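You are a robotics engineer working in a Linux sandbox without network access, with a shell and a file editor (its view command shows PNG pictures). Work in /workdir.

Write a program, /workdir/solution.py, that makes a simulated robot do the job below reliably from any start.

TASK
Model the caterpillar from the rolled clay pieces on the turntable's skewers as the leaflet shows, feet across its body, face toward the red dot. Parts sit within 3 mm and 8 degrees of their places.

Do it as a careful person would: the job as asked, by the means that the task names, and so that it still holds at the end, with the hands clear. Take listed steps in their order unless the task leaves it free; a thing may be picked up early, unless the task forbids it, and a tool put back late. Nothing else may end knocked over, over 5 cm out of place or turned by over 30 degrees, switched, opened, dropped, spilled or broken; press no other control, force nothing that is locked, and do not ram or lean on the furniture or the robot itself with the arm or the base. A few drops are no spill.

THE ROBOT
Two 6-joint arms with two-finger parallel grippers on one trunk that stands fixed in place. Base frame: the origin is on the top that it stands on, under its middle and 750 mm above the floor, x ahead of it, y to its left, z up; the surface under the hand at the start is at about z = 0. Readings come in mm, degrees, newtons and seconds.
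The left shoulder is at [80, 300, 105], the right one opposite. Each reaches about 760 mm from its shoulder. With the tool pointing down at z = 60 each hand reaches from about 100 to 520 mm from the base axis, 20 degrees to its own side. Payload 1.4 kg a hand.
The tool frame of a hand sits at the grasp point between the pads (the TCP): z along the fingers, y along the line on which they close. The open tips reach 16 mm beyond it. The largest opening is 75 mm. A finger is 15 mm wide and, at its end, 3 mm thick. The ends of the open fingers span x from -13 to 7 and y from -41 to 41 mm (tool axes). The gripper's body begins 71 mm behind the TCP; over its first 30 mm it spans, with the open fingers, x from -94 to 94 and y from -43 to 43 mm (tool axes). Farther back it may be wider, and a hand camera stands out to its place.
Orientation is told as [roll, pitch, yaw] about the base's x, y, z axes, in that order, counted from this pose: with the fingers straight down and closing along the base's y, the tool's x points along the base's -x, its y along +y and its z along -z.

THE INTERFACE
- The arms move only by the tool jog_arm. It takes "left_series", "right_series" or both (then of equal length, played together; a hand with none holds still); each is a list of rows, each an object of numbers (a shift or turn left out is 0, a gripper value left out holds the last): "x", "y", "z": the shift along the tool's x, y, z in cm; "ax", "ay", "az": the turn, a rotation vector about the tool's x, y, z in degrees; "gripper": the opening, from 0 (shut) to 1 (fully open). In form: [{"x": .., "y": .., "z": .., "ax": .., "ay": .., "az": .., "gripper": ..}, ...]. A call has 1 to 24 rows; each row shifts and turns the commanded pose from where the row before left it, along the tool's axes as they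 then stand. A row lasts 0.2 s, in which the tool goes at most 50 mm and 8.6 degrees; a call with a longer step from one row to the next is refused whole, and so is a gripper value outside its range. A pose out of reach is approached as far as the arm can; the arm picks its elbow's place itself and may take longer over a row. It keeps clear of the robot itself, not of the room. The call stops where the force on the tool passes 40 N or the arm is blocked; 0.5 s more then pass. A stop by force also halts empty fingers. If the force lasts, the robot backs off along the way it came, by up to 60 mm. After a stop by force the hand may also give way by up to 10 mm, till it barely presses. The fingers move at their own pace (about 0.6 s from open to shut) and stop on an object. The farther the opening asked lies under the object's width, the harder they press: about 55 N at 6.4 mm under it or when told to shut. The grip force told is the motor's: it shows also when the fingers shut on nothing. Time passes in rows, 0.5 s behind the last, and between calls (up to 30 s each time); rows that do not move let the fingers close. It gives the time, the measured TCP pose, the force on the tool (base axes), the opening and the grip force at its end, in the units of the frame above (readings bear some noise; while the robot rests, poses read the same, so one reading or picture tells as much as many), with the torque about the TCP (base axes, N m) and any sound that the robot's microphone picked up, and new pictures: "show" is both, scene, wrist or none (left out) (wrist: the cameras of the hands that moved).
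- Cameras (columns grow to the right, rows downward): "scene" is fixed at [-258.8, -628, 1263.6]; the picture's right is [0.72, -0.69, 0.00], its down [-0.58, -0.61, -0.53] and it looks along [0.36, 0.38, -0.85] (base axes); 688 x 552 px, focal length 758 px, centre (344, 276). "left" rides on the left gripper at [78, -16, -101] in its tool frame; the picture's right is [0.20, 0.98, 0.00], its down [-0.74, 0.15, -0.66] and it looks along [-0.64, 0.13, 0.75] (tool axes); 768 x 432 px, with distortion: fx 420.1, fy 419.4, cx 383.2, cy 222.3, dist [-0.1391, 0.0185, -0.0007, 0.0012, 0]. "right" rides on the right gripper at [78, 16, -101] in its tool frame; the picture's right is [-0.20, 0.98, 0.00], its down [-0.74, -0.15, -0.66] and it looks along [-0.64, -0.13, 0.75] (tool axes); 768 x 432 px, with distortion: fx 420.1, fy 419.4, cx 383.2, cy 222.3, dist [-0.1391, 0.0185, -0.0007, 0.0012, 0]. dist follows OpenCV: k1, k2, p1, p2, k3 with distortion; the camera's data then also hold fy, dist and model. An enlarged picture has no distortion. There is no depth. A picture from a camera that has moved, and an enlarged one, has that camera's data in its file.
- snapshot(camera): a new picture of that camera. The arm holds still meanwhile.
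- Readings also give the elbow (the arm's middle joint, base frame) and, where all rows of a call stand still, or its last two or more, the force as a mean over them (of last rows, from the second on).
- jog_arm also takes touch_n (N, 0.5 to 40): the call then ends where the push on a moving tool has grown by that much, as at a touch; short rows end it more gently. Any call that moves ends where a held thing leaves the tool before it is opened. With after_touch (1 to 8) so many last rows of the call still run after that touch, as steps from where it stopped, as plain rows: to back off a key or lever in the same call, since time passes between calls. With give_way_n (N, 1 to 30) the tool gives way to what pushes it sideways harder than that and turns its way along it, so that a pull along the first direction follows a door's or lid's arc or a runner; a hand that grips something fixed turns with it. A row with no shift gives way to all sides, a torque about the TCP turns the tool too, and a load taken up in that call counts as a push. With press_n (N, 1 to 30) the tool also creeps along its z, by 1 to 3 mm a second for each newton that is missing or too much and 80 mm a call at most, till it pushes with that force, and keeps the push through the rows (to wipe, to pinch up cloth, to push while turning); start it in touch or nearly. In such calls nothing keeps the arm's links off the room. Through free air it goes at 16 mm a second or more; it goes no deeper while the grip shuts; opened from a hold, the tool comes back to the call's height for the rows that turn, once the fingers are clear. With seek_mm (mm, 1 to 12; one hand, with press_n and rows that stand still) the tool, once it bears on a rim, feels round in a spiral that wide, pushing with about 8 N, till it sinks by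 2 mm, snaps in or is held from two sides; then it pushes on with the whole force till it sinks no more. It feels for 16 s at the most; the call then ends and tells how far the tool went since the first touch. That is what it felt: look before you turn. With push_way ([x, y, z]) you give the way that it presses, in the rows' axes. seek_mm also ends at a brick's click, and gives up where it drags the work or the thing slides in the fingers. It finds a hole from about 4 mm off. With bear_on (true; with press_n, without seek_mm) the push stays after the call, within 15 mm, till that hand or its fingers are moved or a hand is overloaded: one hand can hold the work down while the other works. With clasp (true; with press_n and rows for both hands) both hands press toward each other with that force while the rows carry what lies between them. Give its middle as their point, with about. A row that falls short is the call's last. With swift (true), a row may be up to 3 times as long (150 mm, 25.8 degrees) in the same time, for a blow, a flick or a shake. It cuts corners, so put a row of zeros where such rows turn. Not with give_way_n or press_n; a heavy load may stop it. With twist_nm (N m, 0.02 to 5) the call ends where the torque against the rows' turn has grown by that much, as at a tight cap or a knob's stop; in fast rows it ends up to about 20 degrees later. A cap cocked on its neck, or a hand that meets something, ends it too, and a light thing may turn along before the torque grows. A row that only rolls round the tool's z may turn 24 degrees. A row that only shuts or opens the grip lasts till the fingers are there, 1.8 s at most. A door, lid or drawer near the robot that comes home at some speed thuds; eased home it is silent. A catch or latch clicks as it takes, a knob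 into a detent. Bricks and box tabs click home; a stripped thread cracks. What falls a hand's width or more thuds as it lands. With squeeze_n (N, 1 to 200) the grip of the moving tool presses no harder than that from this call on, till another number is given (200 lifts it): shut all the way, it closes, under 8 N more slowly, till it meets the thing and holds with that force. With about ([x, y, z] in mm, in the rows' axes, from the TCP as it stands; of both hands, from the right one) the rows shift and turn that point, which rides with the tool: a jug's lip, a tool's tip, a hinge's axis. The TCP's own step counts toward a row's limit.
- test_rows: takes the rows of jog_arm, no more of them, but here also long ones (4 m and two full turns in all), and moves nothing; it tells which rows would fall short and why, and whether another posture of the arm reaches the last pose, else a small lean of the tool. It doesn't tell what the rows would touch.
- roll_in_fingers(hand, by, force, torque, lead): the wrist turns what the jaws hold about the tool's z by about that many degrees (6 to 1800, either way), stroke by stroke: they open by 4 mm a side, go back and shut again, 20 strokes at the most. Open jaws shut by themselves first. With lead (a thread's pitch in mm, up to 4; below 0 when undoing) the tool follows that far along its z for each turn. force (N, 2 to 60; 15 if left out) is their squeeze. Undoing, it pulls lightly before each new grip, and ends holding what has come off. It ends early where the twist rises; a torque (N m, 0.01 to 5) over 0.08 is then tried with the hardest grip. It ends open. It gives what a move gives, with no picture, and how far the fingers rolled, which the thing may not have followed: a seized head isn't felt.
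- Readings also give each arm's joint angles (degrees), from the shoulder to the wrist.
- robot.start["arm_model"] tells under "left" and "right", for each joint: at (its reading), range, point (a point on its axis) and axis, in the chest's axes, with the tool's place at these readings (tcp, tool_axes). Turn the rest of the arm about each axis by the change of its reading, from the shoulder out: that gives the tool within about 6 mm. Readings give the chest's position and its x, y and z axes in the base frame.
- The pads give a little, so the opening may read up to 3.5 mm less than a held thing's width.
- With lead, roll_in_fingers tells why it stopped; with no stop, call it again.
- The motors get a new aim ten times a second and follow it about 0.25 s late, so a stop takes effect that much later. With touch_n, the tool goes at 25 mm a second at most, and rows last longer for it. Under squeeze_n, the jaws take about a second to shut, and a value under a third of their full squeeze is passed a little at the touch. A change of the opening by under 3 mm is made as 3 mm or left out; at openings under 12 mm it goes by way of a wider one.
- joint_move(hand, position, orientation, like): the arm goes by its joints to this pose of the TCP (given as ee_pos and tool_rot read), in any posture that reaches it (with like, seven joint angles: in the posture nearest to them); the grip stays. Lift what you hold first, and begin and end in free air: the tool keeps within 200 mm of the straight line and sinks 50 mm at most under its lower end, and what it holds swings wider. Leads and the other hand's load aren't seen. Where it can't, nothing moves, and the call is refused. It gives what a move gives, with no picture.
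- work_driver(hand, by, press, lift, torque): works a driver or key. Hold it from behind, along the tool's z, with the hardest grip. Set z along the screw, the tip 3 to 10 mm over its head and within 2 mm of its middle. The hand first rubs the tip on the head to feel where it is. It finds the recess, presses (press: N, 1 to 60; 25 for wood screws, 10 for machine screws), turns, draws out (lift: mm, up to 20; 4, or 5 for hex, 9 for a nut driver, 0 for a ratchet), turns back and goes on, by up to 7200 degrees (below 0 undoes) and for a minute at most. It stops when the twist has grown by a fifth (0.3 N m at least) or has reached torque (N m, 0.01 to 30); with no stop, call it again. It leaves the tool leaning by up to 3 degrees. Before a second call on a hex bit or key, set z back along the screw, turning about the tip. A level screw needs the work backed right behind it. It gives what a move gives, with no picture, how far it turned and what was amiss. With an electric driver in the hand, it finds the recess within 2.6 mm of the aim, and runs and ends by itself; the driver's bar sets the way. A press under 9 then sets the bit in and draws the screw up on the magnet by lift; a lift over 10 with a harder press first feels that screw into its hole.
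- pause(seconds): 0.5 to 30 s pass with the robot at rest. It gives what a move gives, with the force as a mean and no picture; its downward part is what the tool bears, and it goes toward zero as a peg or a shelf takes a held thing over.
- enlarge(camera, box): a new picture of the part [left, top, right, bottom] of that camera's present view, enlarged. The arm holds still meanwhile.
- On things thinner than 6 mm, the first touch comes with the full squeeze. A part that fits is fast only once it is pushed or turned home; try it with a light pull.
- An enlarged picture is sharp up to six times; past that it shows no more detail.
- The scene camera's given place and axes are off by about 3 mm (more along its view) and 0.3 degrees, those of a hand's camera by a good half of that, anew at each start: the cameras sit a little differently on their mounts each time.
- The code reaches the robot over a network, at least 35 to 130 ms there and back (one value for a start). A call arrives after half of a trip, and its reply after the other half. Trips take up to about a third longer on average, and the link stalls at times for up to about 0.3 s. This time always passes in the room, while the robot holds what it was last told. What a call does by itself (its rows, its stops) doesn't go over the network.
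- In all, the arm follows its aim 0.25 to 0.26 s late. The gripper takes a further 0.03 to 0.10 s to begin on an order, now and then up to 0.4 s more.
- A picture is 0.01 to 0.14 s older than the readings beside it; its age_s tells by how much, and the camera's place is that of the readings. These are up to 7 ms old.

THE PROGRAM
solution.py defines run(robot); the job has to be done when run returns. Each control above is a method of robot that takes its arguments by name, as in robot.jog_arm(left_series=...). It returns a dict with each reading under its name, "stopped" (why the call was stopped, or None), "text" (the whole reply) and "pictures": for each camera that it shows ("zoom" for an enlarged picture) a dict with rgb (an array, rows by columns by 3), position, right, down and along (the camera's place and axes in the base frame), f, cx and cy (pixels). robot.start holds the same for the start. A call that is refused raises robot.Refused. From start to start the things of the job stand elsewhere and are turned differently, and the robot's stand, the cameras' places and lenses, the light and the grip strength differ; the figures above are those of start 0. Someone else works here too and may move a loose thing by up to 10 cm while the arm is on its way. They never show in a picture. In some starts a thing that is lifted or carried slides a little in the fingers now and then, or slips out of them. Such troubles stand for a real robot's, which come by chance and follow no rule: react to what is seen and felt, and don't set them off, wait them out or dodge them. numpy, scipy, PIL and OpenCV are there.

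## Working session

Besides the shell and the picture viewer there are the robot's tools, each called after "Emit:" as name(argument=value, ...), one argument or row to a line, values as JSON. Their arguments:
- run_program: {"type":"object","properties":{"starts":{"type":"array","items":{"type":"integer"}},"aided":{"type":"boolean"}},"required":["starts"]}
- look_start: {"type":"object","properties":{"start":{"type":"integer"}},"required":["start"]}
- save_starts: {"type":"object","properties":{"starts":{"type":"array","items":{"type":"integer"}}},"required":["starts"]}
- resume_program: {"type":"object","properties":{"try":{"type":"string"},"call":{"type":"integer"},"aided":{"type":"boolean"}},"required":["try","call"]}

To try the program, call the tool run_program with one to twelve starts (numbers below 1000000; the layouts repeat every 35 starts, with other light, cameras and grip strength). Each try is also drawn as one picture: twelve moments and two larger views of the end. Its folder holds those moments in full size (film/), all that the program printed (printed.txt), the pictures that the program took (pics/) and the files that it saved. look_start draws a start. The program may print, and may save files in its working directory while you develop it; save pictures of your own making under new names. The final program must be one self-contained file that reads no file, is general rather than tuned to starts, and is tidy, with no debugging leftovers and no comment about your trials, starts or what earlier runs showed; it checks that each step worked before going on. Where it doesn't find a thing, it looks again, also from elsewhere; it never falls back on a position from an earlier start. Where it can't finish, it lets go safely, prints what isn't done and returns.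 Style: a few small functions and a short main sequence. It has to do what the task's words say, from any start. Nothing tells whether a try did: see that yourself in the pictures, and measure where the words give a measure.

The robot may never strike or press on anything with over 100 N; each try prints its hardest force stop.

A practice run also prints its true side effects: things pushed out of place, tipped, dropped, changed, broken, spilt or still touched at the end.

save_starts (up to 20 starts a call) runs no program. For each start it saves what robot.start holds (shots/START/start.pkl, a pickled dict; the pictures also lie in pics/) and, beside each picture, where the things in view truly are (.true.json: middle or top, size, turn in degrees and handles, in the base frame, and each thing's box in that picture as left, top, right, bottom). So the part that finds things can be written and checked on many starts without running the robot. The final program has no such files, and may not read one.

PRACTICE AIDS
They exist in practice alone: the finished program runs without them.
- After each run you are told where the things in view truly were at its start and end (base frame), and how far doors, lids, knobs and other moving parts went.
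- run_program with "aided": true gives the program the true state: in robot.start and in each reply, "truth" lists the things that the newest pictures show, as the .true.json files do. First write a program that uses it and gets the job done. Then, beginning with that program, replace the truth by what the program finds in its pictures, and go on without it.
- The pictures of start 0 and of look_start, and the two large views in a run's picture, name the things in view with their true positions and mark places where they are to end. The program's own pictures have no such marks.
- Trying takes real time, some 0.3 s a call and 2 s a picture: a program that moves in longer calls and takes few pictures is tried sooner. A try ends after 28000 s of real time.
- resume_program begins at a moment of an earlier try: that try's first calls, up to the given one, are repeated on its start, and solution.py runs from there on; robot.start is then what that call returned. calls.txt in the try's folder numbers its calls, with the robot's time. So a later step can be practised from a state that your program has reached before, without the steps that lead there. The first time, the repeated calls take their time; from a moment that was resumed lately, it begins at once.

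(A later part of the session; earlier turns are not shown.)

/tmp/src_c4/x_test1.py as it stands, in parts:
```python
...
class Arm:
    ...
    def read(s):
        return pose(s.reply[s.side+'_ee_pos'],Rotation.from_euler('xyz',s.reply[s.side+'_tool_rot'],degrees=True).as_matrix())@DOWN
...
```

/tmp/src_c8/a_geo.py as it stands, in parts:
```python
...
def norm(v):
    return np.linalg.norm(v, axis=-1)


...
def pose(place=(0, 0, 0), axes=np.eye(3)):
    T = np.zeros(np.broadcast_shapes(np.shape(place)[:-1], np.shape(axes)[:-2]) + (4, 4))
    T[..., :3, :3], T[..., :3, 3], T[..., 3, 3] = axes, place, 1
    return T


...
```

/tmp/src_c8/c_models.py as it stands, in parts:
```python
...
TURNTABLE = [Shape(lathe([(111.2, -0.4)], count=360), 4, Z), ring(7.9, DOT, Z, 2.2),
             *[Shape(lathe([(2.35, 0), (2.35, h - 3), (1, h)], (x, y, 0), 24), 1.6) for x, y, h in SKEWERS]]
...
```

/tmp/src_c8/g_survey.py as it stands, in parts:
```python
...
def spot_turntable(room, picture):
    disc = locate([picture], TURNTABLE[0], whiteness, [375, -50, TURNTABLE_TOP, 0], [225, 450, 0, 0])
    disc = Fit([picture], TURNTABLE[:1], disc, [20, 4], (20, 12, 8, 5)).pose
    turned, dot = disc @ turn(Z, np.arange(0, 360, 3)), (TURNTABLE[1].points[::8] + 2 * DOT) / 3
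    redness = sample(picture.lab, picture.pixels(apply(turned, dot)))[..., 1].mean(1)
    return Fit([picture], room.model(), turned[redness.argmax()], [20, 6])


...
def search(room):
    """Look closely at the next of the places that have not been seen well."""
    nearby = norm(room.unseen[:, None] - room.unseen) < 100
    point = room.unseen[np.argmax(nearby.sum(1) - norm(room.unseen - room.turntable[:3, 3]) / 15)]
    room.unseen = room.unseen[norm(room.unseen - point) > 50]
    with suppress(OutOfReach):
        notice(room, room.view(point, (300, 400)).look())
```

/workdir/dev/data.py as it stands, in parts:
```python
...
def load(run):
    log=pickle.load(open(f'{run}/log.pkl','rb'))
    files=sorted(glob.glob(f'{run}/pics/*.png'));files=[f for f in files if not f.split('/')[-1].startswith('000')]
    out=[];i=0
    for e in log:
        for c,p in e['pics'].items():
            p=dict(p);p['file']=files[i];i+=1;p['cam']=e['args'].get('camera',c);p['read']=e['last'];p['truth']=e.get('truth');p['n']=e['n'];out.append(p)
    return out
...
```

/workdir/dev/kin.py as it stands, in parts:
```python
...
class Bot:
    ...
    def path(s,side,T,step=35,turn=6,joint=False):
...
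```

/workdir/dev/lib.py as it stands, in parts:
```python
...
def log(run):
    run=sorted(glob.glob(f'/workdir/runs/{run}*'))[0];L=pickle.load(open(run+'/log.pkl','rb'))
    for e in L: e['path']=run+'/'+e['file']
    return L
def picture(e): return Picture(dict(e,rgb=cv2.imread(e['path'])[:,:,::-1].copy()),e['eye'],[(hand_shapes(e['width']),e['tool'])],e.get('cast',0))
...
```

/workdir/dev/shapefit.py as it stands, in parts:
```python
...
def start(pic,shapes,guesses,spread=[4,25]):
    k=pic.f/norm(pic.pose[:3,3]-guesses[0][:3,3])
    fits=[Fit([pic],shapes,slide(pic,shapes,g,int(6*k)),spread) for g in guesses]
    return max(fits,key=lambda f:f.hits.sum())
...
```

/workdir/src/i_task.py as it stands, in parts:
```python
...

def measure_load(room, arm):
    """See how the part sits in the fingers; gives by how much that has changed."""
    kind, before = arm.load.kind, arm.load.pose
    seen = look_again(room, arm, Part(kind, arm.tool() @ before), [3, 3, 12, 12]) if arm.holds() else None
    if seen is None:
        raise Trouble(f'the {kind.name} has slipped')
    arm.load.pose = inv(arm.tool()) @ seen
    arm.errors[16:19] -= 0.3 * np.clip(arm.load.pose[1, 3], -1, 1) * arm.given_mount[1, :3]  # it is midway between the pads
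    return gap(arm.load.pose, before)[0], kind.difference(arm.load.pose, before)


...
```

View /workdir/viz/m.png

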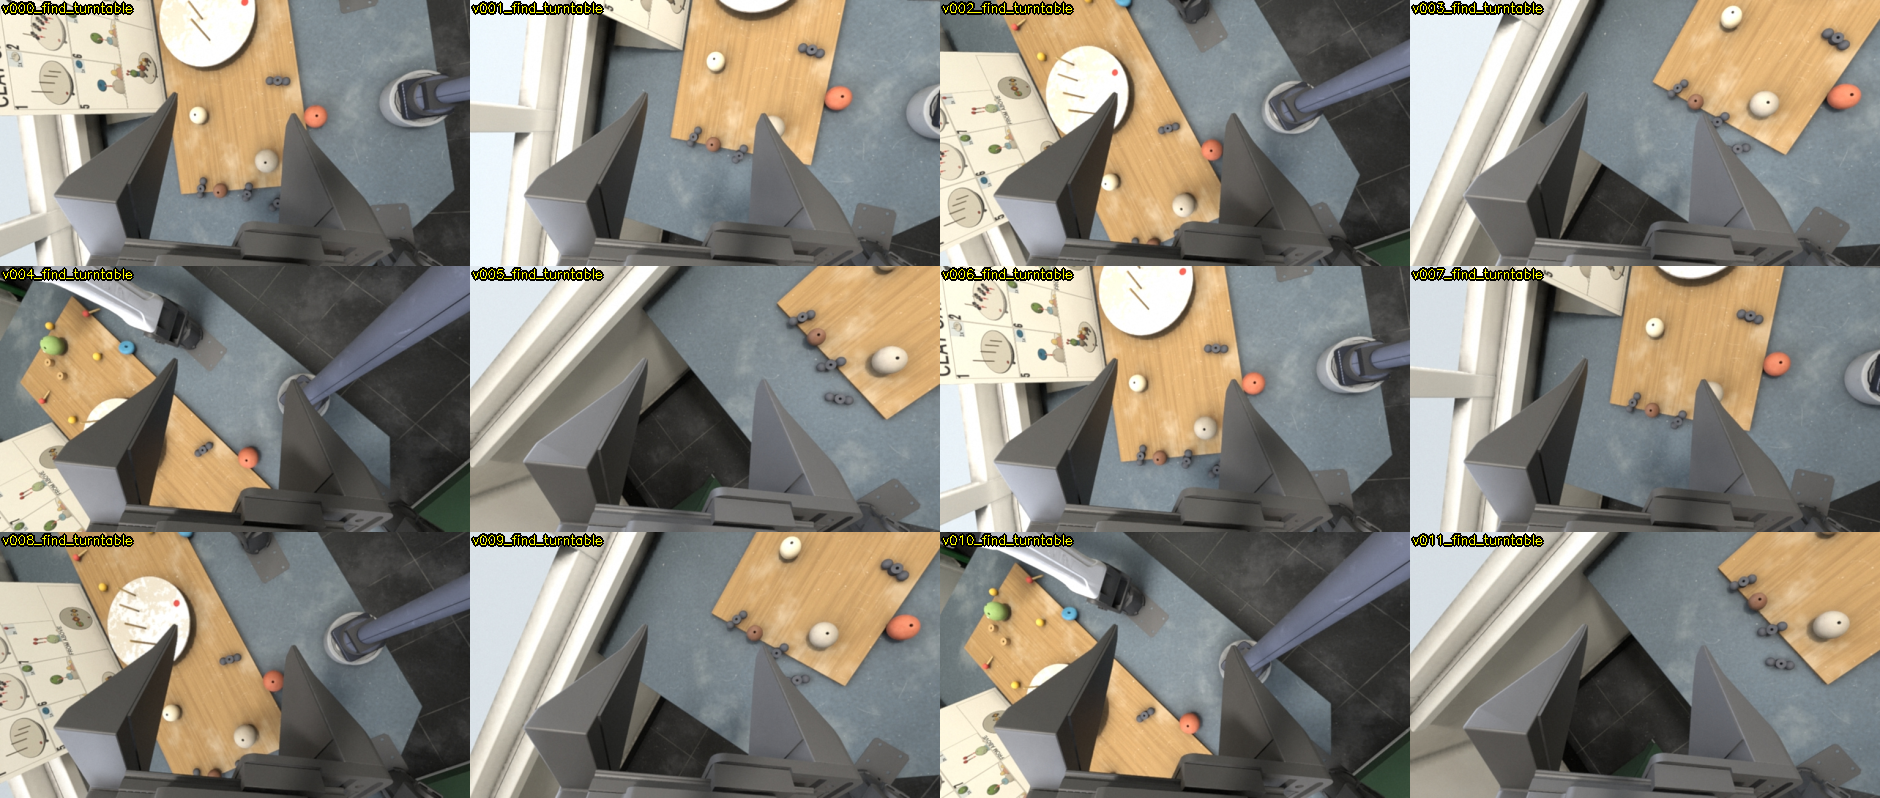

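```bash
cd /workdir; cat dev/lib.py | head -40; cat > /tmp/o1.py <<'EOF'
exec(open('/workdir/dev/lib.py').read())
class R: built={};model=lambda s:TURNTABLE
for run,idx in (('033_start94',[0,2,6,8,12,14,18,19,20,37,38,39,40,41,42,43,44]),('033_start104',[0,11,12,13,14,24,25,47,48,49,57,58,59,60,61,62,63,64,69,70,71])):
  L=log(run)
  for i in idx:
    e=L[i]
    if e['tag']!='find_turntable': continue
    f=spot_turntable(R(),picture(e));print(run,i,e['side'],f'q{f.quality:.2f} m{f.marks} hits{f.hits.sum()}',f.pose[:3,3].round(),[f'{f.hits[f.numbers==k].sum()}/{(f.numbers==k).sum()}' for k in range(6)])
EOF
python3 /tmp/o1.py; sed -n '136,160p' runs/033_start104/calls.txt | tr '\n' ';'; cat runs/033_start104/printed.txt | head -20
```

```text
import pickle,time,glob,json,os,sys
for _f in sorted(glob.glob('/workdir/src/[a-w]_*.py')): exec(compile(open(_f).read(),_f,'exec'))
np.set_printoptions(precision=2,suppress=True,linewidth=200)
def log(run):
    run=sorted(glob.glob(f'/workdir/runs/{run}*'))[0];L=pickle.load(open(run+'/log.pkl','rb'))
    for e in L: e['path']=run+'/'+e['file']
    return L
def picture(e): return Picture(dict(e,rgb=cv2.imread(e['path'])[:,:,::-1].copy()),e['eye'],[(hand_shapes(e['width']),e['tool'])],e.get('cast',0))
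def fake(n):
    class R: start=pickle.load(open(f'/workdir/shots/{n}/start.pkl','rb'))
    return Room(R)
def draw(pic,shapes,T,im=None,col=(0,255,0),k=1):
    im=cv2.resize(pic.rgb[:,:,::-1],None,fx=k,fy=k,interpolation=cv2.INTER_CUBIC) if im is None else im
    P=outline(pic,shapes,T)[0]
    for u in pic.pixels(apply(T,P)): cv2.circle(im,tuple(map(int,((u+.5)*k-.5)*16)),18,col,-1,cv2.LINE_AA,4)
    return im
def sheet(ims,cols,w,out='/workdir/viz/m.png',names=None):
    ims=[cv2.resize(i,(w,int(w*ims[0].shape[0]/ims[0].shape[1])),interpolation=cv2.INTER_AREA) for i in ims]
    for i,n in zip(ims,names or []): cv2.putText(i,str(n),(2,12),0,.42,(0,0,0),3);cv2.putText(i,str(n),(2,12),0,.42,(0,255,255),1)
    while len(ims)%cols: ims.append(ims[0]*0)
    cv2.imwrite(out,np.vstack([np.hstack(ims[i:i+cols]) for i in range(0,len(ims),cols)]))
def crop(pic,im,c,r):
    u=pic.pixels(np.array(c,float));s=r*pic.f/apply(inv(pic.pose),np.array(c,float))[2]/200
    return cv2.warpAffine(im,np.array([[s,0,u[0]-200*s],[0,s,u[1]-200*s]]),(400,400),flags=cv2.INTER_CUBIC|cv2.WARP_INVERSE_MAP)
RUNS=('012','013_start3','013_start9','013_start14','013_start39')
def truths(L): return pickle.load(open(os.path.dirname(L[0]['path'])+'/truth.pkl','rb'))
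def furniture(L):
    T=truths(L);t=[t for t in T if 'turntable' in t['name']][0];TT=pose([*t['centre'][:2],46])@turn(Z,t['yaw'])
    b=[t for t in T if 'board' in t['name']];B=pose([*b[0]['centre'][:2],0])@turn(Z,b[0]['yaw']+90) if b else pose([t['centre'][0]-20,t['centre'][1],0])
    return TT,B,B@pose([167.5,-14,0])
def replay(L,TT,shapes,verbose=False):
    """redo the calibration from the 'cal' pictures and set every entry's eye and tool"""
    room=fake(0);sig=[]
    for arm in room.arms:
        mine=[e for e in L if e['side']==arm.side];arm.given_mount=mine[0]['given_mount']
        for e in mine:
            if e['tag']!='cal': continue
            arm.reading=lambda:e['reading'];pic=picture(e);seen=inv(pic.pose)@TT;pic.pose=arm.eye();pic.blockers=[(hand_shapes(75),arm.tool())]
            fit=max((Fit([pic],shapes,g,[20,6]) for g in (slide(pic,shapes,pic.pose@seen,45),pic.pose@seen)),key=lambda f:f.quality)
            if fit.quality>.65: sig.append(arm.learn(fit,TT))
033_start94 0 left q0.82 m1 hits249 [ 376. -255.   50.] ['130/130', '0/4', '48/93', '71/75', '0/0', '0/0']
033_start94 2 left q0.96 m1 hits472 [ 371. -250.   46.] ['162/162', '13/24', '72/72', '79/79', '78/78', '68/76']
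033_start94 6 left q0.95 m1 hits321 [ 375. -254.   52.] ['134/134', '14/22', '89/93', '78/80', '6/8', '0/0']
033_start94 8 left q0.96 m1 hits471 [ 372. -250.   46.] ['162/162', '14/24', '71/71', '79/79', '78/78', '67/76']
033_start94 12 left q0.96 m1 hits323 [ 375. -254.   52.] ['134/134', '14/23', '90/93', '78/80', '7/7', '0/0']
033_start94 14 left q0.96 m1 hits468 [ 371. -250.   46.] ['162/162', '15/24', '69/69', '78/78', '78/78', '66/76']
033_start94 18 left q0.96 m1 hits312 [ 375. -254.   52.] ['132/132', '12/19', '90/93', '78/80', '0/0', '0/0']
033_start94 37 left q0.96 m1 hits331 [ 374. -252.   46.] ['136/136', '17/27', '87/90', '76/78', '15/15', '0/0']
033_start94 38 left q0.26 m0 hits57 [ 589. -149.   44.] ['28/109', '0/0', '25/103', '4/9', '0/0', '0/0']
033_start94 39 left q0.97 m1 hits481 [ 373. -253.   46.] ['162/162', '15/24', '75/75', '79/79', '79/79', '71/76']
033_start94 40 left q0.96 m1 hits336 [ 376. -252.   46.] ['137/137', '16/27', '89/92', '78/79', '16/16', '0/0']
033_start94 41 left q0.27 m0 hits27 [ 603. -152.   43.] ['27/100', '0/0', '0/0', '0/0', '0/0', '0/0']
033_start94 42 left q0.96 m1 hits466 [ 372. -254.   46.] ['161/162', '14/24', '66/66', '78/78', '78/78', '69/75']
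033_start94 43 left q0.11 m0 hits34 [432. 262.  38.] ['29/154', '2/24', '0/40', '0/32', '2/32', '1/32']
033_start94 44 left q0.94 m1 hits48 [ 370. -254.   46.] ['48/51', '0/0', '0/0', '0/0', '0/0', '0/0']
033_start104 0 left q0.97 m1 hits306 [ 371. -258.   52.] ['130/130', '11/17', '91/94', '74/74', '0/0', '0/0']
033_start104 11 right q0.14 m0 hits69 [484. 148.  63.] ['49/170', '4/23', '5/106', '3/76', '6/69', '2/62']
033_start104 12 right q0.48 m1 hits72 [ 346. -267.   29.] ['62/62', '3/23', '0/47', '7/13', '0/6', '0/0']
033_start104 13 right q0.11 m0 hits44 [199. 185.  39.] ['28/173', '4/23', '1/64', '5/49', '5/47', '1/39']
033_start104 14 right q0.77 m1 hits163 [ 346. -248.   39.] ['139/141', '13/24', '0/0', '0/0', '11/21', '0/25']
033_start104 25 left q0.97 m2 hits317 [ 371. -259.   52.] ['132/132', '16/23', '89/93', '80/80', '0/0', '0/0']
033_start104 48 left q0.96 m1 hits322 [ 371. -258.   46.] ['133/133', '17/27', '90/93', '80/80', '2/3', '0/0']
033_start104 49 left q0.95 m1 hits317 [ 370. -257.   46.] ['133/133', '17/27', '89/93', '78/80', '0/1', '0/0']
033_start104 57 left q0.97 m2 hits307 [ 371. -258.   52.] ['130/130', '11/16', '91/95', '75/75', '0/0', '0/0']
033_start104 63 left q0.98 m2 hits304 [ 371. -259.   51.] ['130/130', '12/15', '90/94', '72/72', '0/0', '0/0']
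033_start104 69 left q0.99 m1 hits288 [ 372. -259.   53.] ['126/126', '9/9', '91/95', '62/62', '0/0', '0/0']
033_start104 70 left q0.27 m0 hits59 [ 594. -161.   37.] ['30/109', '0/0', '26/101', '3/7', '0/0', '0/0']
033_start104 71 left q0.92 m1 hits480 [ 369. -259.   50.] ['156/162', '15/24', '84/99', '80/80', '79/79', '66/77']
136 233.7 s jog_arm;137 233.8 s enlarge;138 234.7 s jog_arm;139 239.3 s jog_arm;140 244.0 s jog_arm;141 244.8 s jog_arm;142 245.7 s jog_arm;143 246.5 s jog_arm;144 247.4 s jog_arm;145 251.8 s jog_arm;146 251.9 s enlarge;147 253.9 s jog_arm;148 254.0 s enlarge;149 255.8 s jog_arm;150 255.9 s enlarge;151 258.1 s jog_arm;152 258.1 s enlarge;153 260.4 s jog_arm;154 260.5 s enlarge;155 262.2 s jog_arm;156 262.2 s enlarge;157 267.2 s jog_arm;158 272.1 s jog_arm;159 273.0 s jog_arm;160 273.8 s jog_arm;the right arm falls short; looking again
the right arm falls short; looking again
the left arm falls short; looking again
the left arm falls short; looking again
the left camera finds no turntable; looking again
Not done. Missing: ['feet', 'feet', 'feet', 'feet', 'grey ball', 'red ball', 'cream ball', 'brown ball', 'bobble', 'bobble', 'bobble', 'collar', 'head', 'feeler', 'feeler']. Not seen to sit true: [].
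built 0 t 323.7 calls 191 pics 75
```

View /workdir/runs/033_start104/film.png

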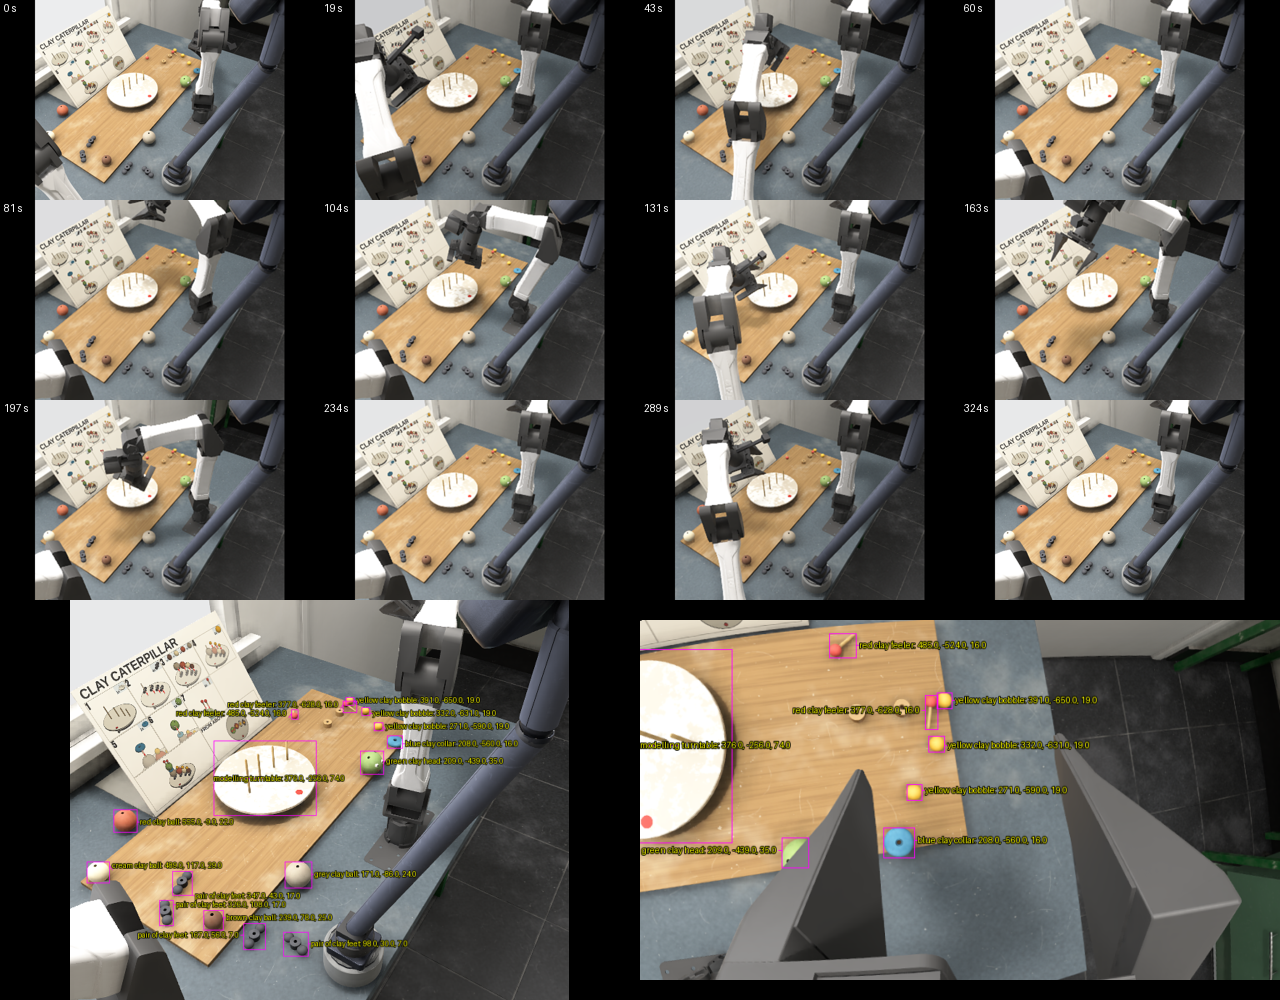

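```bash
cd /workdir; cp solution.py /tmp/sol_keep.py; cat > solution.py <<'EOF'
def run(robot):
    print(robot.start['text'][:900])
EOF
```

```text
(no output)
```

Emit:
resume_program(
  try="033_start104",
  call=157,
)

```text
start 104: the program ran to its end; ended at 267 s after 0 calls; force stops 0; side effects: none; picture: runs/034_start104/film.png
truly, at the start (base frame, mm): modelling turntable middle [376.0, -256.0, 74.0], turned -90.0 degrees; pair of clay feet middle [347.0, 43.0, 17.0], turned -167.0 degrees; grey clay ball middle [171.0, -86.0, 24.0], turned -85.0 degrees; pair of clay feet middle [98.0, 30.0, 7.0], turned 77.0 degrees; red clay ball middle [555.0, -9.0, 22.0], turned 135.0 degrees; yellow clay bobble middle [391.0, -650.0, 19.0], turned -167.0 degrees; pair of clay feet middle [326.0, 108.0, 17.0], turned -128.0 degrees; cream clay ball middle [489.0, 117.0, 29.0], turned -113.0 degrees; yellow clay bobble middle [271.0, -590.0, 19.0], turned -49.0 degrees; pair of clay feet middle [167.0, 56.0, 7.0], turned 4.0 degrees; brown clay ball middle [239.0, 78.0, 25.0], turned 47.0 degrees; yellow clay bobble middle [332.0, -631.0, 19.0], turned -21.0 degrees; blue clay collar middle [208.0, -560.0, 16.0], turned 68.0 degrees; green clay head middle [209.0, -439.0, 35.0], turned -98.0 degrees; red clay feeler middle [485.0, -524.0, 16.0], turned 34.0 degrees; red clay feeler middle [377.0, -628.0, 16.0], turned -110.0 degrees
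truly, at the end (base frame, mm): modelling turntable middle [376.0, -256.0, 74.0], turned -90.0 degrees; pair of clay feet middle [347.0, 43.0, 17.0], turned -167.0 degrees; grey clay ball middle [171.0, -86.0, 24.0], turned -85.0 degrees; pair of clay feet middle [98.0, 30.0, 7.0], turned 77.0 degrees; red clay ball middle [555.0, -9.0, 22.0], turned 135.0 degrees; yellow clay bobble middle [391.0, -650.0, 19.0], turned -167.0 degrees; pair of clay feet middle [326.0, 108.0, 17.0], turned -128.0 degrees; cream clay ball middle [489.0, 117.0, 29.0], turned -113.0 degrees; yellow clay bobble middle [271.0, -590.0, 19.0], turned -49.0 degrees; pair of clay feet middle [167.0, 56.0, 7.0], turned 4.0 degrees; brown clay ball middle [239.0, 78.0, 25.0], turned 47.0 degrees; yellow clay bobble middle [332.0, -631.0, 19.0], turned -21.0 degrees; blue clay collar middle [208.0, -560.0, 16.0], turned 68.0 degrees; green clay head middle [209.0, -439.0, 35.0], turned -98.0 degrees; red clay feeler middle [485.0, -524.0, 16.0], turned 34.0 degrees; red clay feeler middle [377.0, -628.0, 16.0], turned -110.0 degrees
t: 267.2
left_ee_pos: [110.6, 39.5, 357.6]
left_tool_rot: [-30.8, 33.8, 27.0]
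left_wrist_force: [-0.7, -0.4, -1.0]
left_ft_torque: [-0.01, -0.01, 0.02]
left_gripper_width: 74.9
left_gripper_force: 0.1
left_joint angles: [48.9, -16.6, 0.0, 81.3, 87.3, 54.0, 94.8]
left_elbow: [24.0, 342.1, 358.1]
left hand out of reach, approached as far as the arm can: row 17 (row 17: joint 4 at its end (1 is at the shoulder); short by 12.0 mm and 1.0 degrees)
right_ee_pos: [276.4, -557.0, 351.8]
right_tool_rot: [17.6, 34.7, -169.6]
right_wrist_force: [0.5, -0.2, -0.4]
right_ft_torque: [-0.02, 0.01, -0.02]
right_gripper_width: 74.9
right_gripper_force: 0.1
right_joint angles: [-70.2, -1.6, 0.0, 67.6, 87.7, 60.9, 111.9]
right_elbow: [64.2, -311.9, 369.0]
left joints allow a turn about the tool's z of: [20.0, -20.0]
chest position: [0.0, -0.0, 105.0]
chest axes: [[1.0, 0.0, 0.0], [0.0, 1.0, 0.0], [0.0, 0.0,
```

Emit:
resume_program(
  try="033_start104",
  call=139,
)

```text
start 104: the program ran to its end; ended at 239 s after 0 calls; force stops 0; side effects: none; picture: runs/035_start104/film.png
truly, at the start (base frame, mm): modelling turntable middle [376.0, -256.0, 74.0], turned -90.0 degrees; pair of clay feet middle [347.0, 43.0, 17.0], turned -167.0 degrees; grey clay ball middle [171.0, -86.0, 24.0], turned -85.0 degrees; pair of clay feet middle [98.0, 30.0, 7.0], turned 77.0 degrees; red clay ball middle [555.0, -9.0, 22.0], turned 135.0 degrees; yellow clay bobble middle [391.0, -650.0, 19.0], turned -167.0 degrees; pair of clay feet middle [326.0, 108.0, 17.0], turned -128.0 degrees; cream clay ball middle [489.0, 117.0, 29.0], turned -113.0 degrees; yellow clay bobble middle [271.0, -590.0, 19.0], turned -49.0 degrees; pair of clay feet middle [167.0, 56.0, 7.0], turned 4.0 degrees; brown clay ball middle [239.0, 78.0, 25.0], turned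 47.0 degrees; yellow clay bobble middle [332.0, -631.0, 19.0], turned -21.0 degrees; blue clay collar middle [208.0, -560.0, 16.0], turned 68.0 degrees; green clay head middle [209.0, -439.0, 35.0], turned -98.0 degrees; red clay feeler middle [485.0, -524.0, 16.0], turned 34.0 degrees; red clay feeler middle [377.0, -628.0, 16.0], turned -110.0 degrees
truly, at the end (base frame, mm): modelling turntable middle [376.0, -256.0, 74.0], turned -90.0 degrees; pair of clay feet middle [347.0, 43.0, 17.0], turned -167.0 degrees; grey clay ball middle [171.0, -86.0, 24.0], turned -85.0 degrees; pair of clay feet middle [98.0, 30.0, 7.0], turned 77.0 degrees; red clay ball middle [555.0, -9.0, 22.0], turned 135.0 degrees; yellow clay bobble middle [391.0, -650.0, 19.0], turned -167.0 degrees; pair of clay feet middle [326.0, 108.0, 17.0], turned -128.0 degrees; cream clay ball middle [489.0, 117.0, 29.0], turned -113.0 degrees; yellow clay bobble middle [271.0, -590.0, 19.0], turned -49.0 degrees; pair of clay feet middle [167.0, 56.0, 7.0], turned 4.0 degrees; brown clay ball middle [239.0, 78.0, 25.0], turned 47.0 degrees; yellow clay bobble middle [332.0, -631.0, 19.0], turned -21.0 degrees; blue clay collar middle [208.0, -560.0, 16.0], turned 68.0 degrees; green clay head middle [209.0, -439.0, 35.0], turned -98.0 degrees; red clay feeler middle [485.0, -524.0, 16.0], turned 34.0 degrees; red clay feeler middle [377.0, -628.0, 16.0], turned -110.0 degrees
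t: 239.3
left_ee_pos: [284.7, 568.7, 367.9]
left_tool_rot: [-24.1, 35.7, 164.0]
left_wrist_force: [-0.4, -0.5, 0.4]
left_ft_torque: [-0.02, 0.01, 0.01]
left_gripper_width: 74.9
left_gripper_force: 0.1
left_joint angles: [-70.0, -0.1, 0.0, 64.6, 84.6, 59.8, 110.4]
left_elbow: [67.0, 318.1, 369.1]
right_ee_pos: [184.6, 14.7, 354.9]
right_tool_rot: [18.9, 34.4, -49.4]
right_wrist_force: [0.5, -0.8, 0.0]
right_ft_torque: [-0.01, 0.01, 0.0]
right_gripper_width: 74.9
right_gripper_force: 0.1
right_joint angles: [48.2, -0.6, 0.0, 65.9, 88.1, 60.9, 110.6]
right_elbow: [71.2, -286.9, 369.0]
right hand out of reach, approached as far as the arm can: row 20 (row 20: joint 4 at its end (1 is at the shoulder); short by 20.0 mm and 4.0 degrees)
right joints allow a turn about the tool's z of: [0.0, -10.0]
chest position: [0.0, -0.0, 105.0]
chest axes: [[1.0, 0.0, 0.0], [0.0, 1.0, 0.0], [0.0, 0.0, 1.0]
```

```bash
cd /workdir; cat > dev/nud.py <<'EOF'
import sys,re,glob
for f in sorted(glob.glob(f'/workdir/runs/{sys.argv[1]}*/dev.txt')):
    print('==',f[14:-8]);out=[]
    for l in open(f):
        w=l.split()
        if 'NUDGED' in l:
            s=[x for x in w if re.match(r'^-?[\d.]+:',x)];out.append(f"\n   {w[2]} {w[4]} {w[5]} {s[0].split(':')[1]}>{s[-2].split(':')[1] if len(s)>1 else ''}>{s[-1].split(':')[1]} n{len(s)} {w[-1]}")
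        elif '] inspect feeler' in l:
            m=re.search(r'feeler (\w+) \[\s*(\S+)\s+(\S+)',l);out.append(f"{m[1][0]}({m[2]},{m[3]}){w[-1]}" if m else 'None')
        elif 'put_on feeler DONE' in l: out.append('\n PUT')
        elif 'straighten done' in l and out: out.append('\n STRAIGHTEN')
    print(' '.join(out))
EOF
python3 dev/nud.py 033 | cut -c1-150
```

```text
== 033_start104

== 033_start73

 PUT T(-1.4,-1.)2 
 PUT F(-1.4,-2.7)12/5 
   v252] d2 r30 -3.0,-0.1>1.3,0.1>2.0,-0.4 n7 12/3 F(5.1,2.3)12/10 
   v262] d9 r-0 -5.5,-0.9>0.6,-0.7>1.5,-0.7 n7 12/2 F(4.1,3.8)12/11 
   v276] d2 r-10 -5.6,0.2>1.2,0.3>2.3,0.4 n11 12/4 T(-1.3,-2.2)12/4 F(-5.1,3.6)12/4 
   v291] d5 l47 -6.2,0.6>-1.9,0.1>3.0,1.8 n7 7/4 F(3.3,0.9)7/4 
   v300] d74 r-29 -0.9,3.3>1.4,1.7>1.6,1.7 n6 7/7 F(3.3,-1.5)7/7 
   v306] d96 r29 0.4,-3.6>0.9,-3.9>1.8,-4.3 n3 7/8 F(3.4,-0.1)7/8 
   v315] d91 r-29 0.1,3.4>1.2,1.7>1.7,1.7 n6 7/8 F(3.3,-1.8)7/8 
   v321] d91 r29 0.0,-3.7>0.9,-3.7>2.4,-4.5 n3 8/8 T(3.3,0.3)7/9 F(-2.6,-3.5)7/9 
   v335] d36 l47 -3.5,2.6>0.1,-0.5>2.2,-0.2 n6 7/6 F(-1.1,3.7)7/8 
   v346] d17 r-19 -3.7,-1.1>0.1,-2.0>1.5,-1.5 n8 10/6 F(-3.2,-3.6)10/9 
   v356] d42 l47 -3.6,3.2>1.1,0.4>3.2,-0.3 n7 10/8 F(0.7,3.9)10/8 
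   v368] d5 r-19 -4.0,-0.4>1.1,0.1>3.2,1.1 n9 10/7 F(-0.1,-3.8)10/7 
   v379] d1 l47 -3.8,0.1>0.5,0.1>2.1,-0.7 n8 10/2 F(-2.2,3.4)10/8 
   v389] d33 r-19 -3.4,-2.2>0.2,-2.1>1.7,-1.5 n7 10/6 T(-2.6,-2.2)10/6 F(3.2,3.4)10/6 
   v404] d43 r-29 -3.4,3.2>0.4,1.6>2.0,1.6 n7 7/10 F(3.3,-2.2)7/10 
   v409] d33 r29 -3.3,2.2>-3.3,2.2>2.3,1.0 n2 3/12 F(3.6,-3.5)10/8 
   v417] d76 r30 -1.2,-4.9>-0.0,-4.3>2.2,-2.9 n5 6/8 T(3.1,0.3)6/8 T(-0.7,-3.7)6/8
== 033_start79

 PUT None 
 PUT T(0.5,-0.6)0 
 PUT F(0.3,-3.1)6/7 
   v280] d1 l29 -3.1,-0.1>-0.5,-0.2>1.5,-1.6 n5 2/7 F(4.5,2.6)9/7 
   v291] d5 l29 -5.1,0.4>0.9,1.0>2.1,-0.4 n8 4/7 T(-1.6,-0.9)4/7 
 STRAIGHTEN F(-5.1,4.)6/12 
   v313] d17 r29 -6.2,-1.9>1.2,0.3>2.0,0.3 n10 6/3 T(1.7,-1.4)6/4 T(-3.,-0.7)6/4
== 033_start84

 PUT F(-5.1,-0.4)10 
   v244] d6 r-10 -5.0,-0.6>-1.0,0.3>1.4,-0.1 n6 0 F(-5.,1.)10 
   v255] d5 r-10 -5.1,-0.5>1.2,0.7>1.6,0.4 n8 2 T(1.7,0.)3 
 PUT F(-3.2,2.8)7/9 
   v280] d51 r-19 -2.6,-3.3>0.6,-1.8>2.4,-1.5 n8 9/8 F(-3.3,-3.8)9/10 
   v288] d39 l47 -3.9,3.2>-3.4,2.8>3.7,1.6 n5 9/8 F(-1.4,3.1)9/8 
   v298] d27 r-19 -3.0,-1.5>1.0,-2.0>2.6,-2.1 n7 10/8 F(-3.3,-2.9)10/8 
   v305] d46 l47 -3.0,3.2>0.5,2.8>2.2,2.9 n4 10/9 F(-3.6,2.4)10/9 
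   v315] d58 r-19 -2.3,-3.6>0.6,-2.1>3.5,-1.7 n7 10/10 F(-3.3,-3.8)10/10 
   v325] d39 l47 -3.9,3.1>1.1,0.6>1.8,-0.5 n7 10/4 T(0.3,3.3)10/7 F(3.1,3.6)10/7 
   v339] d39 r-29 -3.7,3.0>-0.2,2.2>1.4,1.4 n6 6/7 F(3.4,-1.4)7/7 
   v347] d70 l38 -1.2,-3.4>1.4,-3.3>3.2,-2.9 n5 9/7 F(3.2,3.6)10/7 
   v357] d40 r-29 -3.7,3.1>-0.7,2.1>2.7,2.6 n7 8/7 F(3.3,-2.9)8/7 
   v366] d51 l38 -2.7,-3.4>1.0,-3.1>3.0,-2.9 n6 9/7 F(3.2,3.4)9/7 
   v377] d42 r-29 -3.5,3.1>1.1,0.5>2.2,2.0 n8 7/8 T(3.2,-1.8)7/8 F(1.,3.9)7/8 
   v392] d3 r-19 -4.0,-0.2>0.8,-0.2>1.4,-0.2 n7 8/1 T(-1.9,-1.2)8/3 F(3.4,-2.4)8/3 
   v406] d56 l38 -2.3,-3.5>0.5,-2.7>2.0,-3.0 n6 7/4 F(3.2,2.)7/4 
   v414] d56 r-29 -2.1,3.2>0.5,2.0>1.6,2.5 n5 6/7 T(3.4,-1.6)7/7 F(-3.3,-2.1)7/7 
   v430] d35 r-10 -3.2,-2.2>1.1,-2.8>1.5,-2.9 n8 10/7 F(5.1,-4.1)10/12 
   v441] d7 r40 -6.5,0.8>1.3,0.9>1.5,0.9 n8 10/5 F(-3.2,-3.)10/10 
   v449] d45 r-19 -3.1,-3.1>-0.4,-0.7>2.0,-0.3 n5 8/4 F(1.4,-3.9)9/8 
   v457] d38 r40 -3.3,2.5>-1.4,2.1>1.7,2.9 n5 9/7 F(-3.2,-3.1)9/10 
   v466] d45 r-19 -3.1,-3.2>-0.1,-1.4>2.4,-2.4 n6 9/7 F(3.2,-4.)8/9 
   v476] d20 r40 -4.8,1.7>0.4,0.7>1.5,-0.2 n7 8/2 T(-1.2,1.1)8/2 F(0.9,-3.9)8/2 
   v489] d15 l38 -3.8,-1.1>-0.6,-0.5>3.3,-2.2 n5 8/2 F(1.9,3.5)8/2 
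   v498] d27 r-29 -3.6,1.8>1.0,1.8>2.7,2.3 n6 8/8 F(3.2,-3.)8/8 
   v508] d49 l38 -2.9,-3.3>-0.4,-1.9>1.4,-1.7 n7 4/8 T(3.4,1.2)7/8 F(-2.7,-3.9)7/8 
   v523] d33 l47 -4.0,2.6>1.1,1.3>1.8,-0.6 n7 7/3 T(-3.2,2.)7/7 T(3.4,1.1)7/7
== 033_start94

== 033_start96
None 
 PUT F(-4.5,-4.)11 
   v293] d4 r19 -6.0,0.5>-1.6,1.2>2.6,0.2 n6 4 T(1.8,2.)4 
 PUT F(4.5,-2.7)5/10 
   v320] d17 r40 -5.0,1.5>1.4,0.4>2.0,-0.5 n10 6/3 T(-2.1,1.1)6/4 F(1.9,2.5)6/4 
   v332] d38 l-29 -2.5,1.9>-0.6,3.1>1.7,1.8 n4 3/7 F(3.4,-0.8)7/7 
   v339] d14 l-29 -3.4,0.9>1.0,1.3>2.4,0.6 n4 5/6 T(-1.8,-2.3)5/6 F(-3.2,0.9)5/6 
   v353] d17 r-30 -3.2,1.0>0.3,2.3>1.7,0.1 n6 9/2 T(1.4,-1.1)9/2 F(-2.8,-4.3)9/2 
   v371] d4 r29 -5.1,0.4>1.3,1.1>2.0,-0.5 n10 3/2 T(1.2,1.7)3/2 T(1.3,-1.4)3/2
```

```bash
cd /workdir; cat > dev/ins.py <<'EOF'
exec(open('/workdir/dev/lib.py').read())
import re
for run in sys.argv[1:]:
  for d in sorted(glob.glob(f'/workdir/runs/{run}*')):
    L=log(os.path.basename(d));T=open(d+'/dev.txt').read().split('\n')
    for i,e in enumerate(L[:-1]):
        if e['built']<13 or not e['truth'] or not e['load'] or L[i+1]['load'] or e['tag']!='measure_load': continue
        F=[t for t in e['truth'] if 'feeler' in t['name'] and 175<t['centre'][2]<186]
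        if not F: continue
        f=max(F,key=lambda t:t['centre'][2]);G=[t for t in L[i+1]['truth'] if 'feeler' in t['name']]
        if not G: continue
        g=min(G,key=lambda t:norm(np.subtract(t['centre'],f['centre'])))
        s=[l for l in T if f' v{i}]' in l and 'straight' in l];tool=e['tool'];fp=e['fits'][0][3]
        tl=e['tool'];print(d[14:],i,e['side'][0],f"pitch {np.degrees(np.arcsin(tl[2,0])):.0f} slant {np.degrees(np.arcsin(tl[2,1])):.1f} held {f['tilt']} z{f['centre'][2]:.0f} -> {g['tilt']}",'|',re.sub(r'\s+',' ',s[-1].split('straight')[1]) if s else '')
EOF
python3 dev/ins.py 019 020 033 | cut -c1-150
```

```text
019_start12 260 l pitch 25 slant 31.6 held 1 z180 -> 0 |  0.9 3 err [-0. 0.2 0. ] 0.1deg F [ 0.2 0.4 -0.9] 15.4
019_start12 278 l pitch 69 slant -6.6 held 0 z180 -> 0 |  0.9 2 err [ 0.2 -0.1 -0.7] 0.1deg F [-0.9 0. -0.2] 16.0
019_start7 367 r pitch 35 slant -29.1 held 1 z182 -> 12 |  0.9 1 err [ 0. -0. -0.1] 0.2deg F [-0.4 0.7 0.5] 15.4
019_start7 377 r pitch 6 slant -34.1 held 0 z181 -> 9 |  0.9 1 err [-0.4 0. 0.8] 0.3deg F [0.4 1.1 1.6] 15.7
019_start7 387 r pitch 26 slant -29.4 held 1 z181 -> 7 |  0.9 4 err [ 0.1 -0.8 0. ] 0.2deg F [-0.3 -1.6 -1.7] 15.7
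019_start7 397 r pitch 12 slant -27.3 held 0 z180 -> 5 |  0.9 5 err [-0.1 -0.1 0.9] 0.1deg F [-0.9 0.9 0.8] 16.0
020_start19 306 r pitch 35 slant -28.2 held 1 z179 -> 3 |  0.9 4 err [ 0.1 -0.5 -0.3] 0.2deg F [-0.6 -0.3 0.1] 15.5
020_start19 320 l pitch 28 slant 26.5 held 2 z180 -> 6 |  0.9 3 err [ 0.3 -0.1 -0.5] 0.3deg F [-0.5 -0.3 -1.1] 15.8
020_start19 333 l pitch -11 slant -30.6 held 9 z182 -> 10 |  0.9 3 err [0.4 0.6 4.5] 0.4deg F [ 0.4 0.5 -0.8] 15.8
020_start19 376 l pitch 56 slant -7.7 held 0 z180 -> 2 |  0.9 2 err [ 0.1 0.4 -0.1] 0.2deg F [0. 0.3 0.3] 16.0
020_start19 390 r pitch 27 slant -29.6 held 1 z180 -> 2 |  0.9 1 err [-0.1 -0.3 -0.7] 0.2deg F [-0.5 0.6 0.6] 15.5
020_start37 365 r pitch 59 slant 7.0 held 0 z181 -> 9 |  0.9 1 err [ 0.2 -0. -0.2] 0.2deg F [-1.6 0. -0.1] 16.1
020_start37 375 r pitch 17 slant -30.3 held 0 z179 -> 2 |  0.9 1 err [0.5 0.2 0.2] 0.2deg F [-0.6 -1.5 0. ] 15.6
020_start37 393 r pitch 59 slant 9.1 held 1 z180 -> 8 |  0.9 1 err [0.1 0.5 0.7] 0.5deg F [ 1.4 -0.6 -0.1] 16.4
020_start37 403 r pitch -3 slant 23.8 held 0 z180 -> 1 |  0.9 3 err [ 0.1 -0.2 -0.6] 0.6deg F [0. 1.6 0.4] 15.6
020_start37 416 r pitch 12 slant -22.7 held 1 z181 -> 2 |  0.9 1 err [-0.5 -0.2 0.3] 0.3deg F [-0.8 0.5 0.9] 15.6
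020_start37 431 r pitch -10 slant 16.3 held 0 z180 -> 0 |  0.9 3 err [-0. -0. -0.3] 0.2deg F [-0.4 -0.1 0.1] 16.1
020_start37 444 r pitch 1 slant -31.5 held 0 z181 -> 2 |  0.9 1 err [ 0.3 0. -0.1] 0.2deg F [ 0.8 1.2 -0.7] 15.6
020_start37 459 r pitch -13 slant 18.5 held 0 z180 -> 7 |  0.9 2 err [ 0. -0.1 -0.7] 0.1deg F [ 0.5 -0.3 0.9] 15.6
020_start37 469 r pitch -4 slant 25.9 held 0 z180 -> 0 |  0.9 1 err [0.2 0.3 0.3] 0.0deg F [ 0.4 -0.1 0.6] 15.6
020_start37 482 r pitch -1 slant -26.9 held 2 z180 -> 12 |  0.9 1 err [0.1 0.3 0.2] 0.2deg F [-0.2 0.9 0.3] 15.3
020_start37 492 r pitch -2 slant -28.0 held 0 z179 -> 2 |  0.9 1 err [0.4 0.6 0.4] 0.2deg F [ 0. -0.5 0.1] 15.6
020_start37 549 r pitch 59 slant 10.5 held 1 z181 -> 4 |  0.9 1 err [-0.5 0.3 -0.1] 0.2deg F [1. 0.5 0. ] 15.9
020_start4 355 r pitch 59 slant 9.3 held 1 z179 -> 7 |  0.9 1 err [0.1 0.1 0.8] 0.1deg F [0.7 0.5 1. ] 16.2
020_start4 468 r pitch -7 slant 38.1 held 0 z180 -> 2 |  0.9 6 err [ 0.3 -0.4 -0.1] 0.2deg F [-0.6 0.1 -1. ] 15.7
020_start4 481 l pitch -4 slant -36.3 held 0 z181 -> 2 |  0.9 1 err [-0.3 -0.6 0.2] 0.2deg F [-0.3 0.1 0.4] 16.0
020_start7 221 r pitch 34 slant -29.7 held 0 z182 -> 0 |  0.9 1 err [ 0. -0.2 0.2] 0.1deg F [0.7 1.3 0. ] 15.7
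020_start7 285 r pitch 69 slant 6.7 held 0 z181 -> 1 |  0.9 1 err [ 0.5 -0.6 -0.1] 0.2deg F [0.6 0.3 0.2] 16.0
033_start73 215 r pitch 69 slant 7.3 held 1 z180 -> 2 |  0.9 2 err [-0.4 0.1 -0.1] 0.3deg F [0. 0.2 1.6] 16.0
033_start73 242 r pitch 67 slant 7.6 held 1 z181 -> 5 |  0.9 1 err [ 0.2 -0.4 0.6] 0.2deg F [0.5 0.2 0.3] 16.0
033_start79 232 r pitch 67 slant -3.9 held 23 z181 -> 63 |  0.9 3 err [ 0.4 0.2 -0.5] 0.6deg F [0. 0.4 1. ] 16.0
033_start79 246 r pitch 59 slant 9.6 held 0 z183 -> 0 |  0.9 2 err [-0.1 -0.1 -0.1] 0.3deg F [ 0.1 -0.1 0.4] 16.0
033_start79 272 l pitch 17 slant 27.3 held 1 z180 -> 6 |  0.9 2 err [ 0.4 -0.2 -0.3] 0.2deg F [-0.4 -0.4 1.3] 16.0
033_start84 235 r pitch 68 slant 8.2 held 1 z180 -> 10 |  0.9 1 err [-0.2 0.5 -0.2] 0.2deg F [-0.3 -0.1 -0.7] 16.0
033_start84 269 r pitch 59 slant 9.0 held 2 z180 -> 9 |  0.9 2 err [-0. -0.4 -0.5] 0.1deg F [ 0.3 -0.3 -1.1] 16.0
033_start96 284 r pitch 33 slant -32.6 held 0 z181 -> 11 |  0.9 3 err [-0.2 -0.5 0.2] 0.2deg F [-0.4 -0.5 0.6] 15.7
033_start96 307 r pitch 68 slant 9.5 held 0 z180 -> 10 |  0.9 3 err [ 0.2 0.3 -0.7] 0.4deg F [ 0.4 -0.8 -0.3] 16.1
```

```bash
cd /workdir; cp -r src /tmp/src_c9a; grep -n 'but\b' src/[a-w]*.py | cut -c1-170; python3 - <<'EOF'
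import pickle
L=pickle.load(open('/workdir/runs/033_start84/log.pkl','rb'))
for i in (236,237,270,271,272): print(i,L[i]['tag'],L[i]['call'],L[i]['built'],L[i]['load'])
EOF
grep -c enlarge runs/033_start84/calls.txt; grep enlarge runs/033_start84/calls.txt | sed -n '271,273p'
```

```text
src/c_models.py:76:        """The angle between two attitudes, but for spins that make no odds."""
src/e_room.py:54:    def built_parts(self, but=None):
src/e_room.py:56:        return [part for part in parts if but is None or gap(part.pose, but.pose)[0] > 8]
src/e_room.py:58:    def beads(self, arm, but):
src/e_room.py:63:        return np.vstack(beads + [part.beads() for part in self.loose + self.built_parts(but) if part is not but])
src/e_room.py:77:    def clearances(self, arm, q, width, but=None, load=None):
src/e_room.py:80:        tools, beads = links[-1] @ TOOL, self.beads(arm, but)
src/e_room.py:90:    def costs(self, arm, tools, width, wanted, but=None, load=None):
src/e_room.py:97:            left = np.hstack([self.clearances(arm, batch, width, but, load) for batch in batches]) / np.reshape(wanted, (-1, 1))
src/h_plan.py:40:def way_costs(room, arm, stations, widths, but=None):
src/h_plan.py:47:            costs[chosen] = np.maximum(costs[chosen], room.costs(arm, tools[chosen], width + OPEN, (3, 8), but))
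236 sight_turntable 743 14 None
237 sight_seat 744 14 None
270 sight_turntable 832 15 None
271 sight_seat 833 15 None
272 sight_seated 834 15 None
532
851 1230.4 s enlarge
852 1230.8 s enlarge
853 1231.2 s enlarge
```

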